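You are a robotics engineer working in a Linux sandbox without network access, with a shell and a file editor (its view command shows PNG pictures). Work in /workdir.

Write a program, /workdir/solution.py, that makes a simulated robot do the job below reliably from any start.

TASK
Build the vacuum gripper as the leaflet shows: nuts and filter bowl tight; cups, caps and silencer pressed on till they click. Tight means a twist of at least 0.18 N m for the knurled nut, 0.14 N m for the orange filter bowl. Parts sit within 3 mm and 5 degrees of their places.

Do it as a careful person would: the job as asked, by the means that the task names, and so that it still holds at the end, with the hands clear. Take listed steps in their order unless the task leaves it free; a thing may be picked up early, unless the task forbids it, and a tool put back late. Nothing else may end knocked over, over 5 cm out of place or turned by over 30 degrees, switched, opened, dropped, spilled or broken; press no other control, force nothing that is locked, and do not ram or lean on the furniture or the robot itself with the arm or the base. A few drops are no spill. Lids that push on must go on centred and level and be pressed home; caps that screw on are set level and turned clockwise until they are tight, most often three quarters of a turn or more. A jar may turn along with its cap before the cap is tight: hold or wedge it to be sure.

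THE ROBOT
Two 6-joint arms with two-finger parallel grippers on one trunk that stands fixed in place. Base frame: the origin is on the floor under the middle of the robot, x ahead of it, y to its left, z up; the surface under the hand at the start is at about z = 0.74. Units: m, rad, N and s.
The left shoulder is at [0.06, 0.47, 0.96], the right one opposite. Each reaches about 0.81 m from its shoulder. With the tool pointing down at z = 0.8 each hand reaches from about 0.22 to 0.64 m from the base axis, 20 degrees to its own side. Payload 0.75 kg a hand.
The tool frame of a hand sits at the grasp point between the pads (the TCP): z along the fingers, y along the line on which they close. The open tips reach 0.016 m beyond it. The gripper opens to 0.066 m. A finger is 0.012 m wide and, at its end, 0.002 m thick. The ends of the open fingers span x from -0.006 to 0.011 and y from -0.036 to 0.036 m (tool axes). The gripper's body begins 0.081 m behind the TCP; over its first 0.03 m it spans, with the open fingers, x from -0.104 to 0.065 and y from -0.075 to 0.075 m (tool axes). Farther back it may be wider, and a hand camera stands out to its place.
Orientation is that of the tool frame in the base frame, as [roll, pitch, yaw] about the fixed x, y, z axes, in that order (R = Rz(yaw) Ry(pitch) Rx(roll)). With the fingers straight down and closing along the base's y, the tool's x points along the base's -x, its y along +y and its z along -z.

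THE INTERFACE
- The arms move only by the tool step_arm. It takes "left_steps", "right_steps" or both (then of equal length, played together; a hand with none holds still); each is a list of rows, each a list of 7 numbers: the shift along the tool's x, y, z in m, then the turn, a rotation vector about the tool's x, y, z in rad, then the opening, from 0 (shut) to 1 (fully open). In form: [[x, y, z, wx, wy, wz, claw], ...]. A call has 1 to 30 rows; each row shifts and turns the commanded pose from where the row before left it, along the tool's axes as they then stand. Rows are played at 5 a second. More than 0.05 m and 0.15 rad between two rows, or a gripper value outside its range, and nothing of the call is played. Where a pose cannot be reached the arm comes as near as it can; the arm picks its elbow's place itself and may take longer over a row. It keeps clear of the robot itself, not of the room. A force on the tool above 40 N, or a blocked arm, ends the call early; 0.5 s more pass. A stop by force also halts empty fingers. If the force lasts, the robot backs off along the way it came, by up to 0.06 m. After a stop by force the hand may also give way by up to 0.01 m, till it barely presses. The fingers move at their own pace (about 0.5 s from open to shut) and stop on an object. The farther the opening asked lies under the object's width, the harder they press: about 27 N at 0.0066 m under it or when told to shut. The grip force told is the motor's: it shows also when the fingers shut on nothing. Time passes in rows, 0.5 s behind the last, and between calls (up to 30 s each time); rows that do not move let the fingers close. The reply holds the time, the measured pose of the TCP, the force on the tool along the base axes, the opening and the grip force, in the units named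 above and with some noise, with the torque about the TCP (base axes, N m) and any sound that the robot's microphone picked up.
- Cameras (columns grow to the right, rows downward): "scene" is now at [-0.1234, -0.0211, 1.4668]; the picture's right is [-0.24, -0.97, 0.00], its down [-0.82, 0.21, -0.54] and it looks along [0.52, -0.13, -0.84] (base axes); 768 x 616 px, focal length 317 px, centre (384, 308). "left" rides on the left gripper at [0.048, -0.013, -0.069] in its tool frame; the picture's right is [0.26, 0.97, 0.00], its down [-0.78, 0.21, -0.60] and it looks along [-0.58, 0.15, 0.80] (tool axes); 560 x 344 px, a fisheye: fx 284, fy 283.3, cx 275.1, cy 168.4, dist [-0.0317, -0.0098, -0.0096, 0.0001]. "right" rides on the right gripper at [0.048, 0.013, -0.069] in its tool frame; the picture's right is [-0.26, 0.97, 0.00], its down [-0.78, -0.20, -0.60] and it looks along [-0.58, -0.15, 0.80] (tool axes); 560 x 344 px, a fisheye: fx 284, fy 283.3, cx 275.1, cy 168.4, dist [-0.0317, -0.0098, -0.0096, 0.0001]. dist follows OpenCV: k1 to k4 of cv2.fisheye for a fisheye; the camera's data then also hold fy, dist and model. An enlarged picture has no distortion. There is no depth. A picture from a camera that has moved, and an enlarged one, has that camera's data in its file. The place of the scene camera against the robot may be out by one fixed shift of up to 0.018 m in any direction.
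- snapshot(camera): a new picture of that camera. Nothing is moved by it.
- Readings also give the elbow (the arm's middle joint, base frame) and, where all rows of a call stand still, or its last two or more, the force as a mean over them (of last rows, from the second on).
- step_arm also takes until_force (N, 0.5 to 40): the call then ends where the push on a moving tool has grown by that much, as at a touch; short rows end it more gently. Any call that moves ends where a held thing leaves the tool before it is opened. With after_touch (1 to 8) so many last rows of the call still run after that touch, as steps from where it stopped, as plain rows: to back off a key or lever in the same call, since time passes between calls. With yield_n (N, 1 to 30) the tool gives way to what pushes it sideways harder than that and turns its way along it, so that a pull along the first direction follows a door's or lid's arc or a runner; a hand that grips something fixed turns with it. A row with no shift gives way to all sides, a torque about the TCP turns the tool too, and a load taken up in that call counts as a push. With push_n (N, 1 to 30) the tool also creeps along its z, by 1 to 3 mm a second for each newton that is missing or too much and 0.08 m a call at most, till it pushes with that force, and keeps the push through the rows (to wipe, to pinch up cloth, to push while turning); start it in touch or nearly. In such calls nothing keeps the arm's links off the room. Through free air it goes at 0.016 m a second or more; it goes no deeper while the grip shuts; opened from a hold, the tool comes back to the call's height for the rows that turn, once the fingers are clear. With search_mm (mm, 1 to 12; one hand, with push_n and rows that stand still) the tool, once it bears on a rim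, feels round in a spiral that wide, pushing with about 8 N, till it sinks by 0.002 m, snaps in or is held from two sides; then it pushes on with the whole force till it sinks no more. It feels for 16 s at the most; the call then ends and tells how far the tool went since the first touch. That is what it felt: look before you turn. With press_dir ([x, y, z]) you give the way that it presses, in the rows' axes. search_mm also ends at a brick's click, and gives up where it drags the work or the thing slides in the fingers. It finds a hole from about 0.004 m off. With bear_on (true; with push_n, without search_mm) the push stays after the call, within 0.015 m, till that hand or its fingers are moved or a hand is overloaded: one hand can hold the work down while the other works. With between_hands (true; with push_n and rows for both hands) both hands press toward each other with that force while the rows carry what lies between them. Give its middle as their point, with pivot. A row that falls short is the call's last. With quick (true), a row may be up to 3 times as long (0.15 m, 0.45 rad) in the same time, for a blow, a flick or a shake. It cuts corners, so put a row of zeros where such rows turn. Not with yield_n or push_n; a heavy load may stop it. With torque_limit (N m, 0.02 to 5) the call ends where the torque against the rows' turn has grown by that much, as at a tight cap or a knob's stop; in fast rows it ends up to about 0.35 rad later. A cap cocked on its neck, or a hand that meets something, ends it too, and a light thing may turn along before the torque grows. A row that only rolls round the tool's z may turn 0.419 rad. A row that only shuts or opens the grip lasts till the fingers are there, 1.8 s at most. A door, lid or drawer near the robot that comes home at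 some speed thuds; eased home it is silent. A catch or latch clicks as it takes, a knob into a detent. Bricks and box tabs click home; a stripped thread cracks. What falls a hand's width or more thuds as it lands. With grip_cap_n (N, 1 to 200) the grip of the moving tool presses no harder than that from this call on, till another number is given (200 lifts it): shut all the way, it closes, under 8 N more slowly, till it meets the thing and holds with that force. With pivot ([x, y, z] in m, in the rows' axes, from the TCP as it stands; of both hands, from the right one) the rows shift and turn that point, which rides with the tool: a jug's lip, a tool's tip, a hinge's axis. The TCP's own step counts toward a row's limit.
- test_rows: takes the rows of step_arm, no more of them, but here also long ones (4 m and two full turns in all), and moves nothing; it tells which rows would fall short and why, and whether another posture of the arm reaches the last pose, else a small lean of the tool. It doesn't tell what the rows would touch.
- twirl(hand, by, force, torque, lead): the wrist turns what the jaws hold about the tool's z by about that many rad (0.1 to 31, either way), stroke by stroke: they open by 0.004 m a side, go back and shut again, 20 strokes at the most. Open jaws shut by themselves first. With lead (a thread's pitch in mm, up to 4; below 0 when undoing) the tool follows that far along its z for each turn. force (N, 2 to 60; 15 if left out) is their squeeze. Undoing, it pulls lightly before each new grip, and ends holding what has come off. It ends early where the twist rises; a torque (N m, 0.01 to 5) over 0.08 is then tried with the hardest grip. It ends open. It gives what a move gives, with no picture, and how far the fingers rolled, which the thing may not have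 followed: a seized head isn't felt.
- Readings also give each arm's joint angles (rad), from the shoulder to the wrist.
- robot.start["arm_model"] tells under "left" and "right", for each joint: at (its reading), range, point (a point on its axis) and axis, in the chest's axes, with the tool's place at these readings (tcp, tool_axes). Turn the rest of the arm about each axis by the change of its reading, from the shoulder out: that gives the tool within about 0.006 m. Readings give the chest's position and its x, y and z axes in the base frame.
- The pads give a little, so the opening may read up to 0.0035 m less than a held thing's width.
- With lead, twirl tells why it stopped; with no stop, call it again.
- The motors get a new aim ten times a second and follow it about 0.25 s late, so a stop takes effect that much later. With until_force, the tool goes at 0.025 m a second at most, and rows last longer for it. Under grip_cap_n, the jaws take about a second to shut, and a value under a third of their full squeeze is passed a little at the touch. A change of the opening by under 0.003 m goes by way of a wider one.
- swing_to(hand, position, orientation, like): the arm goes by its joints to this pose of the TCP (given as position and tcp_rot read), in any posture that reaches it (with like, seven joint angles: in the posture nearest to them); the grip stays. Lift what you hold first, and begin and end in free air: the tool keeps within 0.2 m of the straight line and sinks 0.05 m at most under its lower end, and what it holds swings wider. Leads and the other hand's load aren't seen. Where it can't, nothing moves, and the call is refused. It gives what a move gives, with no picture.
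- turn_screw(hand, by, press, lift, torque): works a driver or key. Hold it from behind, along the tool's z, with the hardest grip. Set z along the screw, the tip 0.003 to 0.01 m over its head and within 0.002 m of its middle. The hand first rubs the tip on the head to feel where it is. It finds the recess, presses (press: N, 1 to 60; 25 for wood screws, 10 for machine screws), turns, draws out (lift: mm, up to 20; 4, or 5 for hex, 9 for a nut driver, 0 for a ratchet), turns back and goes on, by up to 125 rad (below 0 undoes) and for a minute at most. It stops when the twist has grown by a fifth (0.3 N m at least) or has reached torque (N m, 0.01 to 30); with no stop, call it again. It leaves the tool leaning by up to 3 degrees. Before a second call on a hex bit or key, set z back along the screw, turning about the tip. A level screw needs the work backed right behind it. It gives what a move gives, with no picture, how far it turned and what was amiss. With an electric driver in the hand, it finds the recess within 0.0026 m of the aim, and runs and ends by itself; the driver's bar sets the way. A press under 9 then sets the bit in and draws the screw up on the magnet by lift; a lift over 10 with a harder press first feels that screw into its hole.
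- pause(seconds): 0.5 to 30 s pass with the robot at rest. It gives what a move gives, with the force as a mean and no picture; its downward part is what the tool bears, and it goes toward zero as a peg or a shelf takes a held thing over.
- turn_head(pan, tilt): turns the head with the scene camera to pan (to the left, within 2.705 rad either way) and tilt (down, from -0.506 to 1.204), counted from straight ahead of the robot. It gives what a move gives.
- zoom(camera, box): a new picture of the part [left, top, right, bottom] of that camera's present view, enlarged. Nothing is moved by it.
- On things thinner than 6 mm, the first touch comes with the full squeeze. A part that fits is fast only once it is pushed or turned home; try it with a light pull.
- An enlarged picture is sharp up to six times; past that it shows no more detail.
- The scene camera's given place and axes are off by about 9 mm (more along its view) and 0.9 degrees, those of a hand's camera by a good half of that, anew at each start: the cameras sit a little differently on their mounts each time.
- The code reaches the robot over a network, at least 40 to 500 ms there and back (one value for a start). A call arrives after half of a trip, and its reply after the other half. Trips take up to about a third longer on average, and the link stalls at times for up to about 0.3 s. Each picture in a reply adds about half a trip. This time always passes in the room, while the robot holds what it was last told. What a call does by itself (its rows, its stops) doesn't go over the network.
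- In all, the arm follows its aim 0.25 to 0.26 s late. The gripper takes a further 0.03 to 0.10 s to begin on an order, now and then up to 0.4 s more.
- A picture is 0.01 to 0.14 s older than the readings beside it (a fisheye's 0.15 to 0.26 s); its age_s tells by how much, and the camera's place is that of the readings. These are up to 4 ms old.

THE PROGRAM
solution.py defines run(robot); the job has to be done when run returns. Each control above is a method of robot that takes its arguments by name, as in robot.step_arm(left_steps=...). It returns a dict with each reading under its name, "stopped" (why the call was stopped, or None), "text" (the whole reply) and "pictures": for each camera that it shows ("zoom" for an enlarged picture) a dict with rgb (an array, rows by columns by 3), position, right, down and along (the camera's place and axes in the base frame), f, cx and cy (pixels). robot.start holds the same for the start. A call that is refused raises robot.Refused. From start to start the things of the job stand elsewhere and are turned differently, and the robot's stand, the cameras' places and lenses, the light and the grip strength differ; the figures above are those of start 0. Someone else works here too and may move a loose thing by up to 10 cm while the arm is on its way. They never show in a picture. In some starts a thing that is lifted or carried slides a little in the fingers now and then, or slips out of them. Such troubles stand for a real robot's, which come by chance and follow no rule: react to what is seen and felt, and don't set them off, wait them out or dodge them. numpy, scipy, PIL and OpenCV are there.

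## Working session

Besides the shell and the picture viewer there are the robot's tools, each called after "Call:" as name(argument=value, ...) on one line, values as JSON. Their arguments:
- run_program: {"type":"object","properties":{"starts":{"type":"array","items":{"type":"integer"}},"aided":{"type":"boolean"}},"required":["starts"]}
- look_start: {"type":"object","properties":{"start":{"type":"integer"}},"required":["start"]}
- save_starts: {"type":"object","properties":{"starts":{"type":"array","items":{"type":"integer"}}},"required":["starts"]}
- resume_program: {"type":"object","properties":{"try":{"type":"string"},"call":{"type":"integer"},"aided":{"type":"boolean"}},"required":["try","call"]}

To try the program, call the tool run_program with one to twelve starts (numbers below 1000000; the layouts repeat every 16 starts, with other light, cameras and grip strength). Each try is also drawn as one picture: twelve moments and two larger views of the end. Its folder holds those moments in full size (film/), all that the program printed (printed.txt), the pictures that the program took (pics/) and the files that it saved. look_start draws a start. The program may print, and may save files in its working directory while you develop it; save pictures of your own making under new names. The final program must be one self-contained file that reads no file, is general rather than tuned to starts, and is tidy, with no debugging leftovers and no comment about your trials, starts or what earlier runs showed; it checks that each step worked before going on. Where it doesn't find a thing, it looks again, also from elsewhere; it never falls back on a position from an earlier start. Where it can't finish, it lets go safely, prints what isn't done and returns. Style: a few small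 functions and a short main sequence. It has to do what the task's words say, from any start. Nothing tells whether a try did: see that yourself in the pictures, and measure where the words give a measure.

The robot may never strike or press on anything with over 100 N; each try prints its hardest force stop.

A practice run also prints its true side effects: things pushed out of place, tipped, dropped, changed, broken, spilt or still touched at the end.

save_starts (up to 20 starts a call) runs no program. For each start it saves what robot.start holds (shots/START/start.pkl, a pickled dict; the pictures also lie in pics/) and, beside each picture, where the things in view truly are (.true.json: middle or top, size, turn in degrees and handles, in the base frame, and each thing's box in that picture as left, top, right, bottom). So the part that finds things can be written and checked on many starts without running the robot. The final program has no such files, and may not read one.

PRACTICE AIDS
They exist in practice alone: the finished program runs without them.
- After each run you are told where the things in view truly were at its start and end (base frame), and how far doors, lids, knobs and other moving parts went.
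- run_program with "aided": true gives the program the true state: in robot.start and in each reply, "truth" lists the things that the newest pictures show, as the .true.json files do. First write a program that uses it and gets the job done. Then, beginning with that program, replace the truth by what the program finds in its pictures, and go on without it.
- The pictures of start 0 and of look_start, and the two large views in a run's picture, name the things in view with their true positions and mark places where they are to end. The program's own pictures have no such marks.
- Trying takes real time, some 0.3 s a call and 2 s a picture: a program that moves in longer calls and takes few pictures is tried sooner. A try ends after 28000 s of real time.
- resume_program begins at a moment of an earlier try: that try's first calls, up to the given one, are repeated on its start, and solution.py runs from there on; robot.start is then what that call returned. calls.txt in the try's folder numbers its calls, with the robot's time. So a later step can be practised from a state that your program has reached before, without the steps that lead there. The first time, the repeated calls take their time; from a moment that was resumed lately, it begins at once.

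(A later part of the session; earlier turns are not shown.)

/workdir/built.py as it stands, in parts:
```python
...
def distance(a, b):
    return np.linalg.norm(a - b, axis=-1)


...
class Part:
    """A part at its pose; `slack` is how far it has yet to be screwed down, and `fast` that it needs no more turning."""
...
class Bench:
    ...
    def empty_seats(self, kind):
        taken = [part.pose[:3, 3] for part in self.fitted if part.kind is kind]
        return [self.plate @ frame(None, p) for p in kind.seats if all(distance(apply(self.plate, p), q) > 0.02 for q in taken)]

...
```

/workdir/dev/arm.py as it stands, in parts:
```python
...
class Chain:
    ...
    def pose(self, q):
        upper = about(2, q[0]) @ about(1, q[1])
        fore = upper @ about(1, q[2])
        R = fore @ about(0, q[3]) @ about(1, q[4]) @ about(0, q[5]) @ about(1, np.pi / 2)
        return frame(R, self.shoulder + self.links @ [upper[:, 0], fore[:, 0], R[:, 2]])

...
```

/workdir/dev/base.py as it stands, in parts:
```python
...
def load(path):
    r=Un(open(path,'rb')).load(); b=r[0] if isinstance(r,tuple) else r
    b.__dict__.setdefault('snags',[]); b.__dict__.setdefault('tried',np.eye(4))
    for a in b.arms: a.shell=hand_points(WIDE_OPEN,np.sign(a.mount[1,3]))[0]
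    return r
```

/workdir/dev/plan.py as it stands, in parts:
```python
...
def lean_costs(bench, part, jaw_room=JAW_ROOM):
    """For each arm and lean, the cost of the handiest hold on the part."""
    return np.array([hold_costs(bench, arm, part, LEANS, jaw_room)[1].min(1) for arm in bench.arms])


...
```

```bash
cd /workdir; tail -30 runs/036_start7/log.txt | cut -c1-200; cat dev/job.py
```

```text
  home [-0.45 -0.46  0.61]  (-0.7 -0.4 -33.2 32.5 6) (-0.3 -0.3 -30.5 27.5 3) (0.1 -0.0 -24.4 22.5 4) (0.5 0.2 -20.1 17.5 4) (0.4 0.3 -15.0 12.5 3) (-0.4 0.2 -9.8 7.5 5) (0.0 0.2 -3.8 2.5 4) (-0.4 -0.
  plate view 0.82 [ 0.24  0.   -0.13] [-0.08  0.17 -0.09]
  seat view 0.67 [0.23 0.53 1.24] | true foot [ 74.01 -37.82   0.  ] err [0.46 0.05 1.24] tilt 0 yaw 100.0
99 169 nut left 0.9 relay [-152.15  120.25] [-196.96  -82.67] 6.4
  part view 0.46 [-3.08 -0.17  3.88] [0.39 0.   0.92] [0.68 0.01 0.73] | true foot [-152.04  122.11  -22.  ] err [ 0.08 -4.94  2.6 ] tilt 36 yaw -3.0
104 188 nut left 1.1 relay [-151.96  117.17] [-194.78  -80.46] 5.2
  part view 0.83 [ 2.35  0.89 -1.01] [0.68 0.01 0.73] [ 0.6  -0.01  0.8 ] | true foot [-152.04  122.11  -22.  ] err [-0.82 -2.59  1.59] tilt 36 yaw -3.0
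  straddle (1.6 -0.5 0.9) (-0.9 -1.9 -9.3 11.1 4) (-0.6 -1.2 -2.8 2.3 4) (0.3 0.2 1.6 -0.5 3)
  width 0.0259 held [-0.24  0.15  9.68]
  load view [0.78 0.64 0.53] [ 0.55 -0.03  0.49] [ 0.   -0.02 -0.01]
  moved 0.15
  set down (0.3 -0.1 1.4) (-0.7 -0.4 -8.2 9.6 5) (-0.9 -0.4 -4.7 4.2 10) (-1.3 0.2 -4.5 0.2 15)
126 229 nut left 2.4 final [-199.81  -76.2 ] [  61.02 -168.51] 1.9
  part view 0.79 [ 0.22 -0.69 -0.1 ] [0.5  0.87 0.  ] [0.5  0.87 0.  ] | true foot [-199.98  -73.91  -10.  ] err [ 0.86 -2.08 -0.85] tilt 90 yaw -29.0
  straddle (1.6 -0.2 1.3) (0.6 -0.4 -10.2 10.7 3) (0.3 -0.5 -3.4 3.2 4) (-0.1 0.1 -0.2 -0.2 4)
  width 0.0257 held [ 0.72  0.33 11.11]
  load view [0.65 0.53 0.42] [-0.06 -0.06  0.43] [-0. -0. -0.]
DROP nut
  plate slid 0.84 [ 0.13  0.09 -0.01 -0.03 -0.03  0.09]
  fitted spacer True 0.91
stock 1 15 []
  sweep 0.0 16
   TRUE knurled nut [  56. -167.  -12.] tilt 180
TROUBLE 157 neither hand can bring the nut to its place
  plate slid 0.84 [ 0.13  0.09 -0.01 -0.02 -0.03  0.1 ]
  fitted spacer True 0.92
stock 1 15 []
  sweep 0.0 16
   TRUE knurled nut [  56. -167.  -12.] tilt 180
MENDED
from look import *

# ---------------------------------------------------------------- handling parts

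PECKS = [size * MM * about(2, 2.4 * i)[0] for i, size in enumerate((0, 0, 0, 0.7, 0.7, 0.7, 1.5, 1.5, 1.5))]
LEAD = PITCH / len(TURNS)


def hover(bench, arm, hand):
    """A pose clear of everything near, from which the fingers point at their place in the given pose."""
    posts = bench.posts()
    height = max(0.82, hand[2, 3] + 0.04, *posts[distance(posts[:, :2], hand[:2, 3]) < 0.14, 3] + 0.04)
    return arm.raised(shifted(hand, -hand[:3, 2] * min(0.12, (hand[2, 3] - height) / hand[2, 2])), height)


def straddle(arm, hand):
    """Bring the open fingers down from above to either side of a part."""
    arm.move(arm.raised(hand, arm.hand[2, 3]), shifted(hand, 0.028 * UP), pace=0.1)
    arm.settle(shifted(hand, 0.02 * UP), 0.002)
    left = arm.lower(shifted(hand, 0.001 * UP), 0.007)
    log('  straddle', traced(arm))  # dev
    if left > 0.004:
        raise Trouble("the fingers met something on their way down")


def pick(bench, arm, part, lean):
    """Take the part up; give False if, seen from near, it lies so differently that this hold will not do."""
    kind, axis, hand = part.kind, part.pose[:3, 2], best_hold(bench, arm, part, lean)
    give_way_to(bench, arm)
    arm.opening, arm.sounds = kind.width + JAW_ROOM, ""
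    arm.travel(hover(bench, arm, hand))
    look_at_part(bench, arm, part)
    cost = hold_costs(bench, arm, part, [lean])[1].min()
    if axis @ part.pose[:3, 2] < 0.98 or cost > lean_costs(bench, part).min() + TIGHT_SPOT / 2:
        return False
    planned, hand = hand, best_hold(bench, arm, part, lean, hand)
    if np.linalg.norm(gap(planned, hand)[3:]) > 0.5:
        arm.travel(hover(bench, arm, hand))
    straddle(arm, hand)
    arm.grip(0)
    log('  width', arm.width, 'held', apply(inv(arm.hand) @ part.pose, UP * kind.hold) * 1000)  # dev
    if not arm.holds(kind):
        raise Trouble(f"the fingers missed the {kind.name}")
    grip = inv(arm.hand) @ part.pose @ frame(None, UP * kind.hold)
    grip = nudge(grip, np.r_[0, -grip[1, 3], 0, turn_between(grip[:3, 2], grip[:3, 2] * [1, 0, 1])])
    arm.load, arm.held, arm.last_view = part, grip @ frame(None, -UP * kind.hold), None
    bench.loose.remove(part)
    arm.lift(0.02, 0.06)
    look_at_load(arm, arm.snapshot())
    return True


def let_go(arm):
    """Stop pressing, open the fingers and draw them off; give the part, at the pose where it was left."""
    part = arm.load
    part.pose = arm.hand @ arm.held
    arm.play([arm.q + arm.sag + DRAG * [0, 0.7, 0, 0, 0, 0]])
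    arm.grip(part.kind.width + 0.008)
    arm.load = None
    arm.lift(0.04)
    return part


def set_down(bench, arm, pose):
    hand = hand_for(bench, arm, pose)
    arm.travel(arm.raised(hand, hand[2, 3] + 0.03))
    look_at_load(arm, arm.snapshot())
    hand = hand_for(bench, arm, pose, hand)
    arm.settle(shifted(hand, 0.012 * UP), 0.003)
    arm.lower(shifted(hand, -0.003 * UP), 0.004, 0.004)
    log('  set down', traced(arm))  # dev
    part = let_go(arm)
    part.pose = shifted(pose, (part.middle - Part(part.kind, pose).middle) * [1, 1, 0])
    bench.loose.append(part)


def fetch(bench, parts, goals):
    """Get one of the parts into a hand that can bring it to a goal, by way of the mat if need be; give arm and goal."""
    for _ in range(7):
        part, arm, lean, pose = next_move(bench, parts, goals)
        final = any(pose is goal for goal in goals)
        log(bench.robot.n, round(bench.robot.clock), part.kind.name, arm.side, round(lean, 1), 'final' if final else 'relay', apply(inv(bench.plate), part.middle)[:2] * 1000, (inv(bench.plate) @ pose)[:2, 3] * 1000, round(bench.last_cost, 1))  # dev
        if pick(bench, arm, part, lean):
            if final:
                return arm, pose
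            set_down(bench, arm, pose)
        parts = [part]
    raise Trouble(f"the {parts[0].kind.name} does not come to hand")


def put_aside(bench, part):
    """Stand the part on a clear spot of the mat, if there is a way."""
    with contextlib.suppress(NoWay):
        set_down(bench, *fetch(bench, [part], [resting(part.kind, 0, 0, spot) for spot in free_spots(bench, part.kind)]))


def clear_the_way(bench):
    """Put aside, while they can still be gripped, the parts that the growing gripper or a neighbour would hem in."""
    for part in [part for part in bench.loose if bench.off_plate(part.middle) > 0]:
        later, step = copy.copy(bench), KINDS.index(part.kind)
        later.fitted = [Part(kind, bench.plate @ frame(None, p)) for kind in KINDS[:step + 1] for p in kind.seats]
        later.loose = [other for other in bench.loose if KINDS.index(other.kind) >= step]
        if lean_costs(later, part).min() < TIGHT_SPOT:
            continue
        for other in sorted(bench.loose, key=lambda other: distance(other.middle, part.middle))[1:3]:
            near = distance(other.middle, part.middle) < 0.06
            if near and lean_costs(bench, other).min() < TIGHT_SPOT < lean_costs(bench, part).min():
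                put_aside(bench, other)
        put_aside(bench, part)


def rub(arm, hand, height):
    """Rock the wrist so that the load circles on the rim it has met; give whether it sinks to this height over the pose."""
    here, reach = shifted(hand, -arm.miss(hand)[2] * UP), hand[:3, 2] * arm.chain.links[2]
    lag = arm.aim - arm.q
    for angles in np.arange(45).reshape(-1, 3) * np.pi / 6:
        swings = [turn_between(reach, reach + (2.5 + 0.1 * angle) * MM * about(2, angle)[0]) for angle in angles]
        arm.play([arm.joints_for(nudge(here, np.r_[rot(swing) @ reach - reach, swing]), arm.q[3]) + lag for swing in swings])
        arm.trace.append(np.r_[arm.miss(hand)[:3], arm.force[2] / 1000])  # dev
        if -arm.miss(hand)[2] < height:
            return True
    return False


def line_up(bench, arm, seat):
    """Lower the load onto its fitting, trying a little to each side if it stops on the rim; give the hand's pose at home."""
    kind, hand = arm.load.kind, hand_for(bench, arm, seat)
    arm.travel(arm.raised(hand, hand[2, 3] + kind.clear + 0.014))
    for peck in PECKS:
        look_at_load(arm, look_at_plate(bench, arm)[0])
        log('  over seat', (apply(inv(bench.plate) @ arm.hand @ arm.held, np.zeros(3)) * 1000).round(1), truth(bench, Part(kind, arm.hand @ arm.held)))  # dev
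        hand = hand_for(bench, arm, shifted(seat, peck), hand)
        arm.lower(shifted(hand, UP * (kind.rim - 0.006)), 0.003)
        log('  enter', traced(arm))  # dev
        if arm.clicked or -arm.miss(hand)[2] < kind.rim - 0.0025 or kind is BOWL and rub(arm, hand, kind.rim - 0.0025):
            log('  rubbed', traced(arm))  # dev
            return hand
        log('  NOT IN', arm.miss(hand)[:3] * 1000, traced(arm))  # dev
        arm.lift(kind.clear - kind.rim + 0.012, 0.05)
        arm.last_view = None
    raise Trouble(f"the {kind.name} does not go onto its fitting")


def put_on(bench, arm, seat):
    kind, hand = arm.load.kind, line_up(bench, arm, seat)
    if kind.clicks:
        arm.lower(shifted(hand, -0.01 * UP), 0.002, 0.014)
    else:
        arm.lower(shifted(hand, UP * (kind.thread - 0.003)), 0.005)
    log('  home', arm.miss(hand)[:3] * 1000, arm.sounds, traced(arm))  # dev
    part = let_go(arm)
    if not arm.clicked:
        part = look_at_seat(bench, arm, kind, seat)
    bench.enter(part, arm.clicked)
    if part in bench.loose:
        raise Trouble(f"the {kind.name} is not down on its seat")


def stroke(arm, kind, arc, pieces=1, limit=np.inf, opening=0):
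    """Grip, turn along the arc, let go and return. Gives the wrist's torque after each piece of the turn, which ends
    where that is over the limit."""
    arm.grip(opening)
    if opening == 0 and not arm.holds(kind):
        raise Trouble(f"the fingers missed the {kind.name}")
    tr = f'{arm.width * 1000:.1f}'  # dev
    torques = []
    for piece in np.array_split(np.arange(1, len(arc)), pieces):
        arm.move(*shifted(arc[piece], -0.002 * UP))
        torques.append(arm.torque[2])
        m = arm.miss(arc[piece[-1]]); tr += f' ({torques[-1]:.2f} {np.degrees(m[5]):.1f} xy{np.hypot(*m[:2]) * 1000:.1f} z{m[2] * 1000:.0f} F{np.hypot(*arm.force[:2]):.0f})'  # dev
        if torques[-1] > limit:
            break
    arm.grip(kind.width + TURNING_ROOM)
    arm.move(*arc[piece[-1] - 1:0:-3], arc[0], quick=True)
    arm.allow(arc[0], 0.5)
    log('  stroke', piece[-1], tr, 'back', (arm.miss(arc[0])[:3] * 1000).round(1))  # dev
    arm.settle(arc[0], 0.0025)
    arm.trace.clear()  # dev
    return np.array(torques)


def run_down(arm, part, arc):
    """Turn the part down its thread in long strokes, to just short of home."""
    straddle(arm, shifted(arc[0], UP * np.clip(part.slack - 0.002, 0, 0.006)))
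    while (count := min(len(arc) - 1, int((part.slack - 0.0003) / LEAD))) > 2:
        raised = shifted(arc[:count + 1], UP * np.clip(part.slack - 0.002, 0, 0.006))
        part.slack -= count * LEAD
        stroke(arm, part.kind, raised)


def tighten(arm, part, start):
    """Turn step by step till the part has borne its twist in four grips, or twice that twist in two. A stroke with open
    fingers tells the friction in the joints. The bowl comes tight at once, so its steps are small."""
    kind, pieces, firm = part.kind, 12 if part.kind is BOWL else 4, 0
    arc = part.pose @ frame(about(2, np.linspace(0, -np.pi / 6, pieces + 1))) @ inv(part.pose) @ start
    friction = stroke(arm, kind, arc, pieces, opening=arm.opening).mean()
    for _ in range(24):
        twists = stroke(arm, kind, arc, pieces, friction + 2 * kind.twist) - friction
        part.slack -= PITCH / 12 * len(twists) / pieces
        if part.slack < 0.00015:
            firm += np.clip(twists.max() // kind.twist, 0, 2)
        log('   twist', round(twists.max(), 2), 'FIRM' * int(twists.max() > kind.twist), round(part.slack * 1000, 2))  # dev
        if firm >= 4:
            return
    raise Trouble(f"the {kind.name} does not come tight")


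def screw_on(bench, part):
    checkpoint(bench, 'screw')  # dev
    kind, (arm, arc) = part.kind, turning_arc(bench, part)
    log(bench.robot.n, round(bench.robot.clock), 'screw', kind.name, arm.side, len(arc), 'lean', np.arccos(min(1, -arc[0][2, 2])).round(2))  # dev
    give_way_to(bench, arm)
    arm.opening, arm.sounds = kind.width + TURNING_ROOM, ""
    arm.travel(arm.raised(arc[0], arc[0][2, 3] + 0.05))
    seen = look_at_seat(bench, arm, kind, part.pose)
    if seen.pose[2, 2] < 0:
        bench.fitted.remove(part)
        bench.loose.append(seen)
        return put_aside(bench, seen)
    height = seen.pose[2, 3] - part.pose[2, 3]
    if abs(height - part.slack) > 0.0012:
        part.slack = height - 0.001
    run_down(arm, part, arc)
    tighten(arm, part, arc[0])
    log('  height by count', round(part.slack * 1000, 2))  # dev
    arm.lift(0.045)
    if look_at_seat(bench, arm, kind, part.pose).pose[2, 3] - part.pose[2, 3] > 0.002:
        raise Trouble(f"the {kind.name} has stuck short of home")
    part.fast = True


# ---------------------------------------------------------------- the job


def fit_all(bench, kind):
    """Fit all parts of one kind, the far row first so that the hand need not reach over finished ones."""
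    while True:
        for part in [part for part in bench.fitted if not part.fast]:
            screw_on(bench, part)
        seats, parts = bench.empty_seats(kind), [part for part in bench.loose if part.kind is kind]
        if not seats:
            return
        if not parts:
            raise Trouble(f"no {kind.name} is to be seen")
        checkpoint(bench, kind.name)  # dev
        row = [seat for seat in seats if (inv(seats[0]) @ seat)[1, 3] > -0.03]
        put_on(bench, *fetch(bench, parts, row))


def put_down_anyhow(bench, arm):
    kind = arm.load.kind
    for tilt, heading, spot in itertools.product((0, np.pi / 2, np.pi), TURNS[::6], free_spots(bench, kind)):
        with contextlib.suppress(Trouble):
            if arm.load and arm.holds(kind):
                set_down(bench, arm, resting(kind, tilt, heading, spot))


def stand_back(bench):
    """Put down whatever is held, and take both arms out of the way."""
    for arm in bench.arms:
        if arm.load:
            put_down_anyhow(bench, arm)
        arm.load = None
        arm.grip(max(arm.opening, arm.width + 0.008))
        arm.park()


def undone(bench):
    return ([f"{kind.name} not fitted" for kind in KINDS for _ in bench.empty_seats(kind)]
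            + [f"{part.kind.name} not tight" for part in bench.fitted if not part.fast])


def build(bench):
    """Work through the leaflet; after any trouble, and at the end, stand back and see how things are."""
    least, fruitless = np.inf, 0
    while fruitless < 7:
        try:
            stand_back(bench)
            take_stock(bench)
            if not undone(bench):
                return
            clear_the_way(bench)
            for kind in KINDS:
                fit_all(bench, kind)
        except (Trouble, bench.robot.Refused) as trouble:
            print(f"Looking again, because {trouble}.")
            bench.snags.append(bench.tried)
            log('TROUBLE', bench.robot.n, trouble, __import__('traceback').format_exc()[-500:] if 'step' in str(trouble) or 'row' in str(trouble) else '')  # dev
        left = len(undone(bench)) + sum(len(bench.empty_seats(kind)) for kind in KINDS)
        least, fruitless = min(least, left), 0 if left < least else fruitless + 1


def run(robot):
    bench = Bench(robot)
    try:
        for arm in bench.arms:
            find_fingers(arm)
        find_bench(bench)
        calibrate(bench)
        build(bench)
    except (Trouble, robot.Refused) as trouble:
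        print(f"Giving up, because {trouble}.")
    with contextlib.suppress(Trouble, robot.Refused):
        stand_back(bench)
    left = undone(bench) if bench.plate is not None else ["everything"]
    print("Not done: " + ", ".join(left) + "." if left else "The vacuum gripper is built.")
```

```bash
cd /workdir; cat dev/plan.py
```

```text
from survey import *

# ---------------------------------------------------------------- choosing holds

LEANS = steps(2.4, 0.1)
JAW_ROOM, TURNING_ROOM = 0.014, 0.018


def hold_costs(bench, arm, part, leans=LEANS, jaw_room=JAW_ROOM):
    """The hand's poses round the part, by the lean of the fingers to its axis and their turn about it, and their costs."""
    R, width = tool_axes(TURNS, np.array(leans)[:, None]), part.kind.width + jaw_room
    height = part.kind.hold if part.pose[2, 2] > -0.5 else part.kind.solid.middle[2]
    hands = part.pose @ frame(R, UP * height - PAD * R[..., 2])
    tips = np.einsum("...ij,pj->...pi", hands[..., :3, :], grid([-0.005, 0.005], [-width / 2, width / 2], [0.0163], [1]))
    lift = np.clip((bench.floor(tips) + 0.0015 - tips[..., 2]).max(-1), 0, 0.004)
    hands[..., 2, 3] += lift
    return hands, bench.cost(arm, hands, width, part) + 2 * (1 + hands[..., 2, 2]) + 6 * hands[..., 2, 1] ** 2 + 300 * lift


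def lean_costs(bench, part, jaw_room=JAW_ROOM):
    """For each arm and lean, the cost of the handiest hold on the part."""
    return np.array([hold_costs(bench, arm, part, LEANS, jaw_room)[1].min(1) for arm in bench.arms])


def best_hold(bench, arm, part, lean, near=None):
    hands, cost = hold_costs(bench, arm, part, [lean])
    if near is not None:
        cost = cost + 3 - likeness(hands, near)
    if not np.isfinite(cost.min()):
        raise Trouble(f"there is no hold on the {part.kind.name}")
    bench.tried = hands[0, cost.argmin()]
    return bench.tried


def free_spots(bench, kind):
    """Clear places on the mat: one handy for both arms, and one for each."""
    places = apply(bench.plate, grid(steps(0.36, 0.01), MAT_MIDDLE[1] + steps(0.12, 0.01), [MAT_TOP - PLATE_TOP]))
    posts = bench.posts()
    clear = np.minimum((distance(places[:, None, :2], posts[:, :2]) - posts[:, 2]).min(1), bench.off_plate(places))
    crowded = 8 * np.maximum(0, 0.055 + kind.solid.radius - clear)
    left, right = (distance(places[:, :2], arm.shoulder[:2]) for arm in bench.arms)
    return [places[(crowded + off).argmin()] for off in (np.maximum(left, right), abs(left - 0.46), abs(right - 0.46))]


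def next_move(bench, parts, goals):
    """Of the handiest way to bring one of the parts to one of the goals, the first move: part, arm, lean and where to."""
    kind, poses = parts[0].kind, list(goals)
    here = np.array([lean_costs(bench, part) for part in parts])
    costs = [lean_costs(bench, Part(kind, goal), 0.008) for goal in goals]
    for tilt, headings, good_enough in ((0, [], 5), (0, [0], TIGHT_SPOT), (np.pi / 2, TURNS[::4], np.inf)):
        stops = [resting(kind, tilt, heading, spot) for spot in free_spots(bench, kind) for heading in headings]
        poses, costs = poses + stops, costs + [lean_costs(bench, Part(kind, stop)) for stop in stops]
        onward = np.where(np.arange(len(poses)) < len(goals), 0, np.inf)
        between = (np.array(costs)[:, None] + costs).min((2, 3)) + 3
        for _ in range(3):
            onward = np.minimum(onward, (between + onward).min(1))
        total = here[:, None] + costs + onward[:, None, None]
        if total.min() < good_enough:
            part, place, arm, lean = np.unravel_index(total.argmin(), total.shape)
            bench.last_cost = total.min()  # dev
            return parts[part], bench.arms[arm], LEANS[lean], poses[place]
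    raise NoWay(f"neither hand can bring the {kind.name} to its place")


def hand_for(bench, arm, pose, near=None):
    """The handiest pose of the hand that puts its load at this pose, turned any way about its own axis."""
    hands = pose @ frame(about(2, np.arange(0, 2 * np.pi, 0.03))) @ inv(arm.held)
    cost = bench.cost(arm, hands, arm.load.kind.width + 0.008) + 6 * hands[:, 2, 1] ** 2
    if near is not None:
        cost += 100 * (3 - likeness(hands, near))
    if not np.isfinite(cost.min()):
        raise Trouble(f"the {arm.load.kind.name} sits badly in the hand")
    bench.tried = hands[cost.argmin()]
    return bench.tried


def turning_arc(bench, part):
    """The arm, and the poses of its hand, for the handiest clockwise stroke round a part on its thread."""
    options = []
    for arm in bench.arms:
        hands, cost = hold_costs(bench, arm, part, steps(1.0, 0.1), TURNING_ROOM)
        for length in range(4, 26, 2):
            arcs = (np.arange(len(TURNS))[:, None] - np.arange(length)) % len(TURNS)
            total = cost[:, arcs].mean(2) + 16 / length
            lean, start = np.unravel_index(total.argmin(), total.shape)
            options.append((total.min(), arm, hands[lean, arcs[start]]))
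    total, arm, arc = min(options, key=lambda option: option[0])
    if not np.isfinite(total):
        raise Trouble(f"neither hand can turn the {part.kind.name}")
    bench.tried = arc[len(arc) // 2]
    return arm, arc


def viewpoint(bench, arm, p, turn, tilt, roll, away):
    """A pose of the hand, as near these angles as is handy, from which its camera sees p just beyond the fingertips."""
    angles = grid(turn + steps(0.4, 0.2), tilt + steps(0.4, 0.1), [roll])
    R = tool_axes(np.arctan2(*(p - arm.shoulder)[1::-1]) + angles[:, 0], angles[:, 1], roll)
    hands = frame(R, p - R @ apply(arm.mount, away * unit([0, -0.24, 1])))
    cost = bench.cost(arm, shifted(hands, -0.03 * UP), WIDE_OPEN) + 10 * ((angles - [turn, tilt, roll]) ** 2).sum(1)
    return hands[cost.argmin()] if cost.min() < TIGHT_SPOT else None
```

```bash
cd /workdir; cat dev/base.py; cat dev/bench.py; ls runs/036_start7 runs/036_start7/cp runs/036_start7/ov | tail -60
```

```text
"""Dev harness: logs, overlays, checkpoints."""
import job, look
from job import *
import pickle,time,os,glob,du,traceback
LOG=open('log.txt','w'); os.makedirs('ov',exist_ok=True); os.makedirs('cp',exist_ok=True); SPY=[]
def log(*a): print(*a,file=LOG,flush=True)
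def show(view,name,P,T,T0):
    k=1 if name=='stock' else 2
    du.save(f'ov/{SPY[0].n:04d}_{name}.jpg',du.dots(du.dots(view.rgb,view.project(apply(T0,P)),(255,255,0),k),(view.project(apply(T,P))+.5)*k-.5,(255,0,255)))
def traced(arm):
    t=' '.join('('+' '.join(f'{v*1000:.1f}' if i<4 else f'{v*1000:.0f}' for i,v in enumerate(x[:3] if len(x)==6 else x))+')' for x in arm.trace); arm.trace.clear(); return t
TP=pickle.load(open('/workdir/dev/trueplates.pkl','rb')); TP[8]=frame(about(2,-np.pi/2),[0.485,-0.07,PLATE_TOP])
START=int(''.join(c for c in os.getcwd().split('start')[-1].split('_')[0] if c.isdigit()) or 0)
def truth(b,part):
    c=[t for t in b.robot.truth or [] if t['name'].split()[-1]==part.kind.name.split()[-1]]
    if not c: return ''
    P=TP[START%16]; mine=apply(inv(b.plate),part.middle)
    t=min(c,key=lambda t:np.linalg.norm(apply(inv(P),t['centre'])-mine)); p=apply(inv(P),t['centre'])
    return f"| true foot {p*1000-[0,0,part.kind.solid.high*500]} err {(mine-p)*1000} tilt {t['tilt']} yaw {t['yaw']}"
class Pk(pickle.Pickler):
    def persistent_id(s,o): return 'robot' if isinstance(o,Spy) else KINDS.index(o) if isinstance(o,Kind) else None
class Un(pickle.Unpickler):
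    def persistent_load(s,i): return SPY[0] if i=='robot' else KINDS[i]
View.__getstate__=lambda s:{**s.__dict__,'smooth':{},'rgb':np.uint8(np.clip(s.rgb,0,255))}
View.__setstate__=lambda s,d:s.__dict__.update(d,rgb=np.float32(d['rgb']))
def checkpoint(b,name):
    b.overview.smooth={}; b.dbg=None
    Pk(open(f'cp/{b.robot.n:04d}_{name.split()[-1]}.pkl','wb')).dump(b)
def keep(b,view):
    v=copy.copy(view); v.smooth={}; v.rgb=np.uint8(np.clip(v.rgb,0,255)); b.overview.smooth={}; b.dbg=None
    Pk(open(f'cp/{b.robot.n:04d}_stock.pkl','wb')).dump((b,v))
for m in (job,look): m.log,m.show,m.truth,m.traced,m.checkpoint,m.keep=log,show,truth,traced,checkpoint,keep
np.set_printoptions(precision=2,suppress=True,linewidth=200,legacy='1.25')
class Spy:
    def __init__(s,robot): s.robot=robot; s.start=robot.start; s.Refused=robot.Refused; s.n=0; s.truth=None; s.clock=0; SPY.append(s)
    def __getattr__(s,name):
        def call(**kw):
            try: r=getattr(s.robot,name)(**kw)
            except s.Refused as e: s.n+=1; log('   # REFUSED',s.n,name,e); raise
            s.n+=1; s.clock=r.get('clock',s.clock)
            if r.get('truth'): s.truth=r['truth']['things'] if isinstance(r['truth'],dict) else r['truth']
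            lines=[l for l in r['text'].split('\n') if l.strip() and not any(l.startswith(k) for k in ('left_','right_','clock','chest','head pan','left joints','right joints','stopped in','stops so far'))]
            if 'heard' in r['text'] or name not in ('snapshot','zoom') and (r.get('stopped') or lines): log('   #',s.n,name,{k:v for k,v in kw.items() if not isinstance(v,list) and k!='hand'},(r.get('stopped') or '')[:300],'|',' '.join(lines)[:400])
            return r
        return call
def resume(robot,path):
    robot=Spy(robot); robot.n=int(os.path.basename(path)[:4]); return load(path)
def load(path):
    r=Un(open(path,'rb')).load(); b=r[0] if isinstance(r,tuple) else r
    b.__dict__.setdefault('snags',[]); b.__dict__.setdefault('tried',np.eye(4))
    for a in b.arms: a.shell=hand_points(WIDE_OPEN,np.sign(a.mount[1,3]))[0]
    return r
from arm import *

# ---------------------------------------------------------------- what is on the bench

TURNS = np.arange(0, 2 * np.pi, np.pi / 24)
CELL = 0.004
MAP = np.arange(0.15, 0.95, CELL), np.arange(-0.8, 0.8, CELL)
TIGHT_SPOT = 20


class Part:
    """A part at its pose; `slack` is how far it has yet to be screwed down, and `fast` that it needs no more turning."""

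    def __init__(self, kind, pose):
        self.kind, self.pose, self.slack, self.fast = kind, pose, kind.thread, not kind.twist

    @property
    def middle(self):
        return apply(self.pose, self.kind.solid.middle)

    @property
    def end_for_end(self):
        return self.pose @ frame(about(0, np.pi), 2 * self.kind.solid.middle)

    def edge_count(self, eye):
        return len(self.kind.solid.edges((inv(self.pose) @ eye)[:3, 3], MM)[0])

    def post(self):
        """The upright cylinder that holds the part: x, y, radius, top."""
        solid, cos = self.kind.solid, abs(self.pose[2, 2])
        sin = np.sqrt(max(0, 1 - cos ** 2))
        return [*self.middle[:2], min(solid.reach, solid.radius + sin * solid.high / 2),
                self.middle[2] + cos * solid.high / 2 + sin * solid.radius]


def resting(kind, tilt, heading, spot):
    """The pose of a part that rests at this tilt with its middle over the spot."""
    R = about(2, heading) @ about(1, tilt)
    r, z = kind.solid.profile.T
    return frame(R, spot - R @ kind.solid.middle * [1, 1, 0] - UP * (z * np.cos(tilt) - r * np.sin(tilt)).min())


class Bench:
    """The plate, the parts and the room between them. `eye` is the pose of the scene camera, `misses` are places where a
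    part was sought in vain, `tried` is the pose last chosen for a hand, and `snags` are such poses that led to trouble."""

    def __init__(self, robot):
        self.robot, self.arms = robot, [Arm(robot, side) for side in ("left", "right")]
        self.plate = self.eye = self.overview = self.clearance = None
        self.loose, self.fitted, self.misses, self.snags, self.tried = [], [], [], [], np.eye(4)

    def empty_seats(self, kind):
        taken = [part.pose[:3, 3] for part in self.fitted if part.kind is kind]
        return [self.plate @ frame(None, p) for p in kind.seats if all(distance(apply(self.plate, p), q) > 0.02 for q in taken)]

    def lacks(self, kind):
        return len(self.empty_seats(kind)) > sum(part.kind is kind for part in self.loose)

    def enter(self, part, clicked=False):
        """Count the part as fitted if it is down on a seat of its kind, else as loose."""
        kind, play = part.kind, 0.002 + 0.08 * part.kind.rim
        for seat in self.empty_seats(kind):
            *aside, height = part.pose[:3, 3] - seat[:3, 3]
            down = clicked if kind.clicks else -play < height < kind.thread + play
            if down and np.hypot(*aside) < 0.003 + 0.005 * clicked and part.pose[2, 2] > 0.99 - 0.02 * clicked:
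                part.pose = seat
                return self.fitted.append(part)
        self.loose.append(part)

    def solids(self, but=None):
        """The shapes on the plate, each with its place in the plate's frame."""
        return FITTINGS + [(part.kind.solid, apply(inv(self.plate) @ part.pose, UP * max(0, part.slack)))
                           for part in self.fitted if part is not but]

    def in_sight(self, eye, free, but=None):
        """A test for points in a camera's axes: whether they are `free` and nothing on the plate hides them."""
        T, tall = inv(self.plate) @ eye, [(solid, p) for solid, p in self.solids(but) if solid.high > MM]
        return lambda P: free(P) & ~np.any([solid.hides(apply(T, P) - p, T[:3, 3] - p) for solid, p in tall], axis=0)

    def off_mat(self, P):
        return (np.abs(apply(inv(self.plate), P)[..., :2] - MAT_MIDDLE) - MAT_HALF).max(-1)

    def off_plate(self, P):
        """How far each point is from the plate and from the blocks that hold its corners."""
        beyond = np.abs(apply(inv(self.plate), P)[..., :2]) - PLATE_HALF
        return beyond.max(-1) - np.where(beyond.min(-1) > -0.036, 0.01, 0.003)

    def floor(self, P):
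        return np.where(self.off_plate(P) < 0, PLATE_TOP, np.where(self.off_mat(P) < 0.002, MAT_TOP, TABLE_TOP))

    def off_clutter(self, P):
        """How far each point is from the big things that stand behind and beside the mat."""
        i, j = (np.clip(np.round((P[..., k] - axis[0]) / CELL).astype(int), 0, len(axis) - 1) for k, axis in enumerate(MAP))
        return self.clearance[i, j]

    def posts(self, but=None):
        """Everything that stands up, as upright cylinders: x, y, radius, top."""
        posts = [[*apply(self.plate, p)[:2], solid.radius, PLATE_TOP + solid.high] for solid, p in FITTINGS if solid.high > MM]
        posts += [[*apply(self.plate, [x, y, 0])[:2], radius, MAT_TOP + high] for x, y, radius, high in PEGS]
        return np.array(posts + [part.post() for part in self.loose + self.fitted if part is not but])

    def room(self, hands, points, margins, but=None):
        """For each pose of the hand, by how much its points keep more than their margins from everything."""
        P = points @ hands[:, :3, :3].transpose(0, 2, 1) + hands[:, None, :3, 3]
        room = np.minimum(0.02, (self.off_clutter(P) + 0.1 * (P[..., 2] - TABLE_TOP) - margins).min(1, initial=1))
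        n, p = np.nonzero(P[..., 2] < 0.84)
        P, margins = P[n, p], margins[p]
        np.minimum.at(room, n, P[:, 2] - self.floor(P) - margins)
        for x, y, radius, top in self.posts(but):
            near = np.nonzero(np.abs(P[:, 1] - y) < radius + 0.03)[0]
            beside = np.hypot(P[near, 0] - x, P[near, 1] - y) - radius - 0.002
            np.minimum.at(room, n[near], np.maximum(beside, P[near, 2] - top) - margins[near])
        return room

    def cost(self, arm, hands, width, but=None):
        """How unhandy each pose is: over TIGHT_SPOT where the arm or the hand only just manage, infinite beyond that."""
        flat = hands.reshape(-1, 4, 4)
        strain = np.maximum(arm.strain(flat), arm.strain(shifted(flat, 0.035 * UP)))
        able, cost = (strain < 1.25) & (flat[:, 2, 2] < -0.42), np.full(len(flat), np.inf)
        able[able] = arm.under_deck(flat[able]) == 0
        room = self.room(flat[able], *hand_points(width, np.sign(arm.mount[1, 3])), but)
        tight = (strain[able] > 1) | (flat[able, 2, 2] > -0.5) | (room < 0)
        cramp = np.where(room > -0.003, 2 * np.exp(-room.clip(-1, 1) / 0.003), np.inf)
        cost[able] = strain[able] ** 2 + cramp + TIGHT_SPOT * tight
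        for snag in self.snags:
            cost += 3 * (distance(flat[:, :3, 3], snag[:3, 3]) < 0.03) * (likeness(flat, snag) > 2.7)
        return cost.reshape(hands.shape[:-2])
runs/036_start7:
calls.txt
cp
film
film.png
log.txt
ov
pics
printed.txt
solution.py

runs/036_start7/cp:
0063_stock.pkl
0154_stock.pkl
0169_stock.pkl

runs/036_start7/ov:
0014_plate.jpg
0017_plate.jpg
0020_plate.jpg
0023_plate.jpg
0027_plate.jpg
0030_plate.jpg
0035_plate.jpg
0038_plate.jpg
0041_plate.jpg
0044_plate.jpg
0048_plate.jpg
0051_plate.jpg
0063_stock.jpg
0066_part.jpg
0075_load.jpg
0078_plate.jpg
0097_plate.jpg
0099_seat.jpg
0104_part.jpg
0107_part.jpg
0116_load.jpg
0129_part.jpg
0138_load.jpg
0154_stock.jpg
0169_stock.jpg
```

```bash
cd /workdir/runs/036_start7; mkdir -p /tmp/w7_start7; cd /tmp/w7_start7; cat > t.py <<'E'
import sys; sys.path.insert(0,'/workdir/dev')
import base; from job import *
base.SPY.append(None)
b,v=base.load('/workdir/runs/036_start7/cp/0154_stock.pkl')
np.set_printoptions(precision=2,suppress=True,linewidth=220)
for p in b.loose: print(p.kind.name,p.middle,p.pose[:3,2])
nut=min([p for p in b.loose if p.kind is NUT],key=lambda p:distance(p.middle,np.array([0.268,-0.076,0.75])))
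print(nut.middle, nut.pose[:3,2])
print(lean_costs(b,nut))
nut.pose=nut.end_for_end
print(lean_costs(b,nut))
print(b.empty_seats(NUT)[3][:3,3])
print(lean_costs(b,Part(NUT,b.empty_seats(NUT)[3]),0.008))
E
python3 t.py
```

```text
cap [ 0.49 -0.31  0.76] [ 0. -0.  1.]
silencer [ 0.3  -0.33  0.77] [-0.  0.  1.]
spacer [0.44 0.12 0.76] [-0.  0.  1.]
spacer [ 0.54 -0.17  0.76] [-0. -0.  1.]
spacer [0.42 0.26 0.76] [-0. -0.  1.]
cap [ 0.56 -0.03  0.75] [-0. -0.  1.]
filter cartridge [0.28 0.07 0.76] [-0.  0.  1.]
filter bowl [0.53 0.29 0.76] [-0. -0.  1.]
cup [ 0.43 -0.17  0.76] [ 0. -0.  1.]
nut [0.56 0.02 0.75] [-0. -0.  1.]
cup [ 0.34 -0.14  0.76] [ 0. -0.  1.]
cup [ 0.38 -0.32  0.76] [ 0. -0.  1.]
nut [0.35 0.1  0.75] [-0.  0.  1.]
nut [0.29 0.3  0.75] [-0.  0.  1.]
cup [0.28 0.02 0.76] [0. 0. 1.]
[0.35 0.1  0.75] [-0.  0.  1.]
[[  inf   inf   inf   inf   inf   inf   inf   inf   inf   inf   inf   inf   inf   inf   inf   inf   inf 24.91  2.87  1.74  1.59  1.41  1.22  1.05  0.89  1.05  1.22  1.42  1.59  1.74  1.87  2.69 25.32 25.5    inf   inf
    inf   inf   inf   inf   inf   inf   inf   inf   inf   inf   inf   inf   inf]
 [  inf   inf   inf   inf   inf   inf   inf   inf   inf   inf   inf   inf   inf   inf   inf   inf   inf   inf 26.23   inf  1.6   1.58   inf   inf   inf   inf   inf  1.86  1.59  1.74  1.88  2.11   inf   inf   inf   inf
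    inf   inf   inf   inf   inf   inf   inf   inf   inf   inf   inf   inf   inf]]
[[24.2  26.12 26.72   inf   inf   inf   inf   inf   inf   inf   inf   inf   inf   inf   inf   inf   inf   inf   inf   inf   inf   inf   inf   inf   inf   inf   inf   inf   inf   inf   inf   inf   inf   inf   inf   inf
    inf   inf   inf   inf   inf   inf   inf   inf   inf   inf   inf   inf 25.58]
 [  inf   inf   inf   inf   inf   inf   inf   inf   inf   inf   inf   inf   inf   inf   inf   inf   inf   inf   inf   inf   inf   inf   inf   inf   inf   inf   inf   inf   inf   inf   inf   inf   inf   inf   inf   inf
    inf   inf   inf   inf   inf   inf   inf   inf   inf   inf   inf   inf   inf]]
[ 0.4  -0.09  0.78]
[[  inf   inf   inf   inf   inf   inf   inf   inf   inf   inf   inf   inf   inf   inf   inf   inf  1.15  0.87  0.72  0.61  0.76   inf   inf   inf   inf   inf   inf   inf  0.95  0.61  0.72  0.85  1.11  1.41  1.84 22.34
    inf   inf   inf   inf   inf   inf   inf   inf   inf   inf   inf   inf   inf]
 [  inf   inf   inf   inf   inf   inf   inf   inf   inf   inf   inf   inf   inf   inf  2.97  1.51  1.    0.84  0.72  0.61  0.51  0.43  0.37  0.32  0.33  0.34  0.38  0.43  0.51  0.61  0.72  0.84  0.98  1.18  1.46 21.99
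    inf   inf   inf   inf   inf   inf   inf   inf   inf   inf   inf   inf   inf]]
```

View /workdir/runs/036_start7/ov/0154_stock.jpg

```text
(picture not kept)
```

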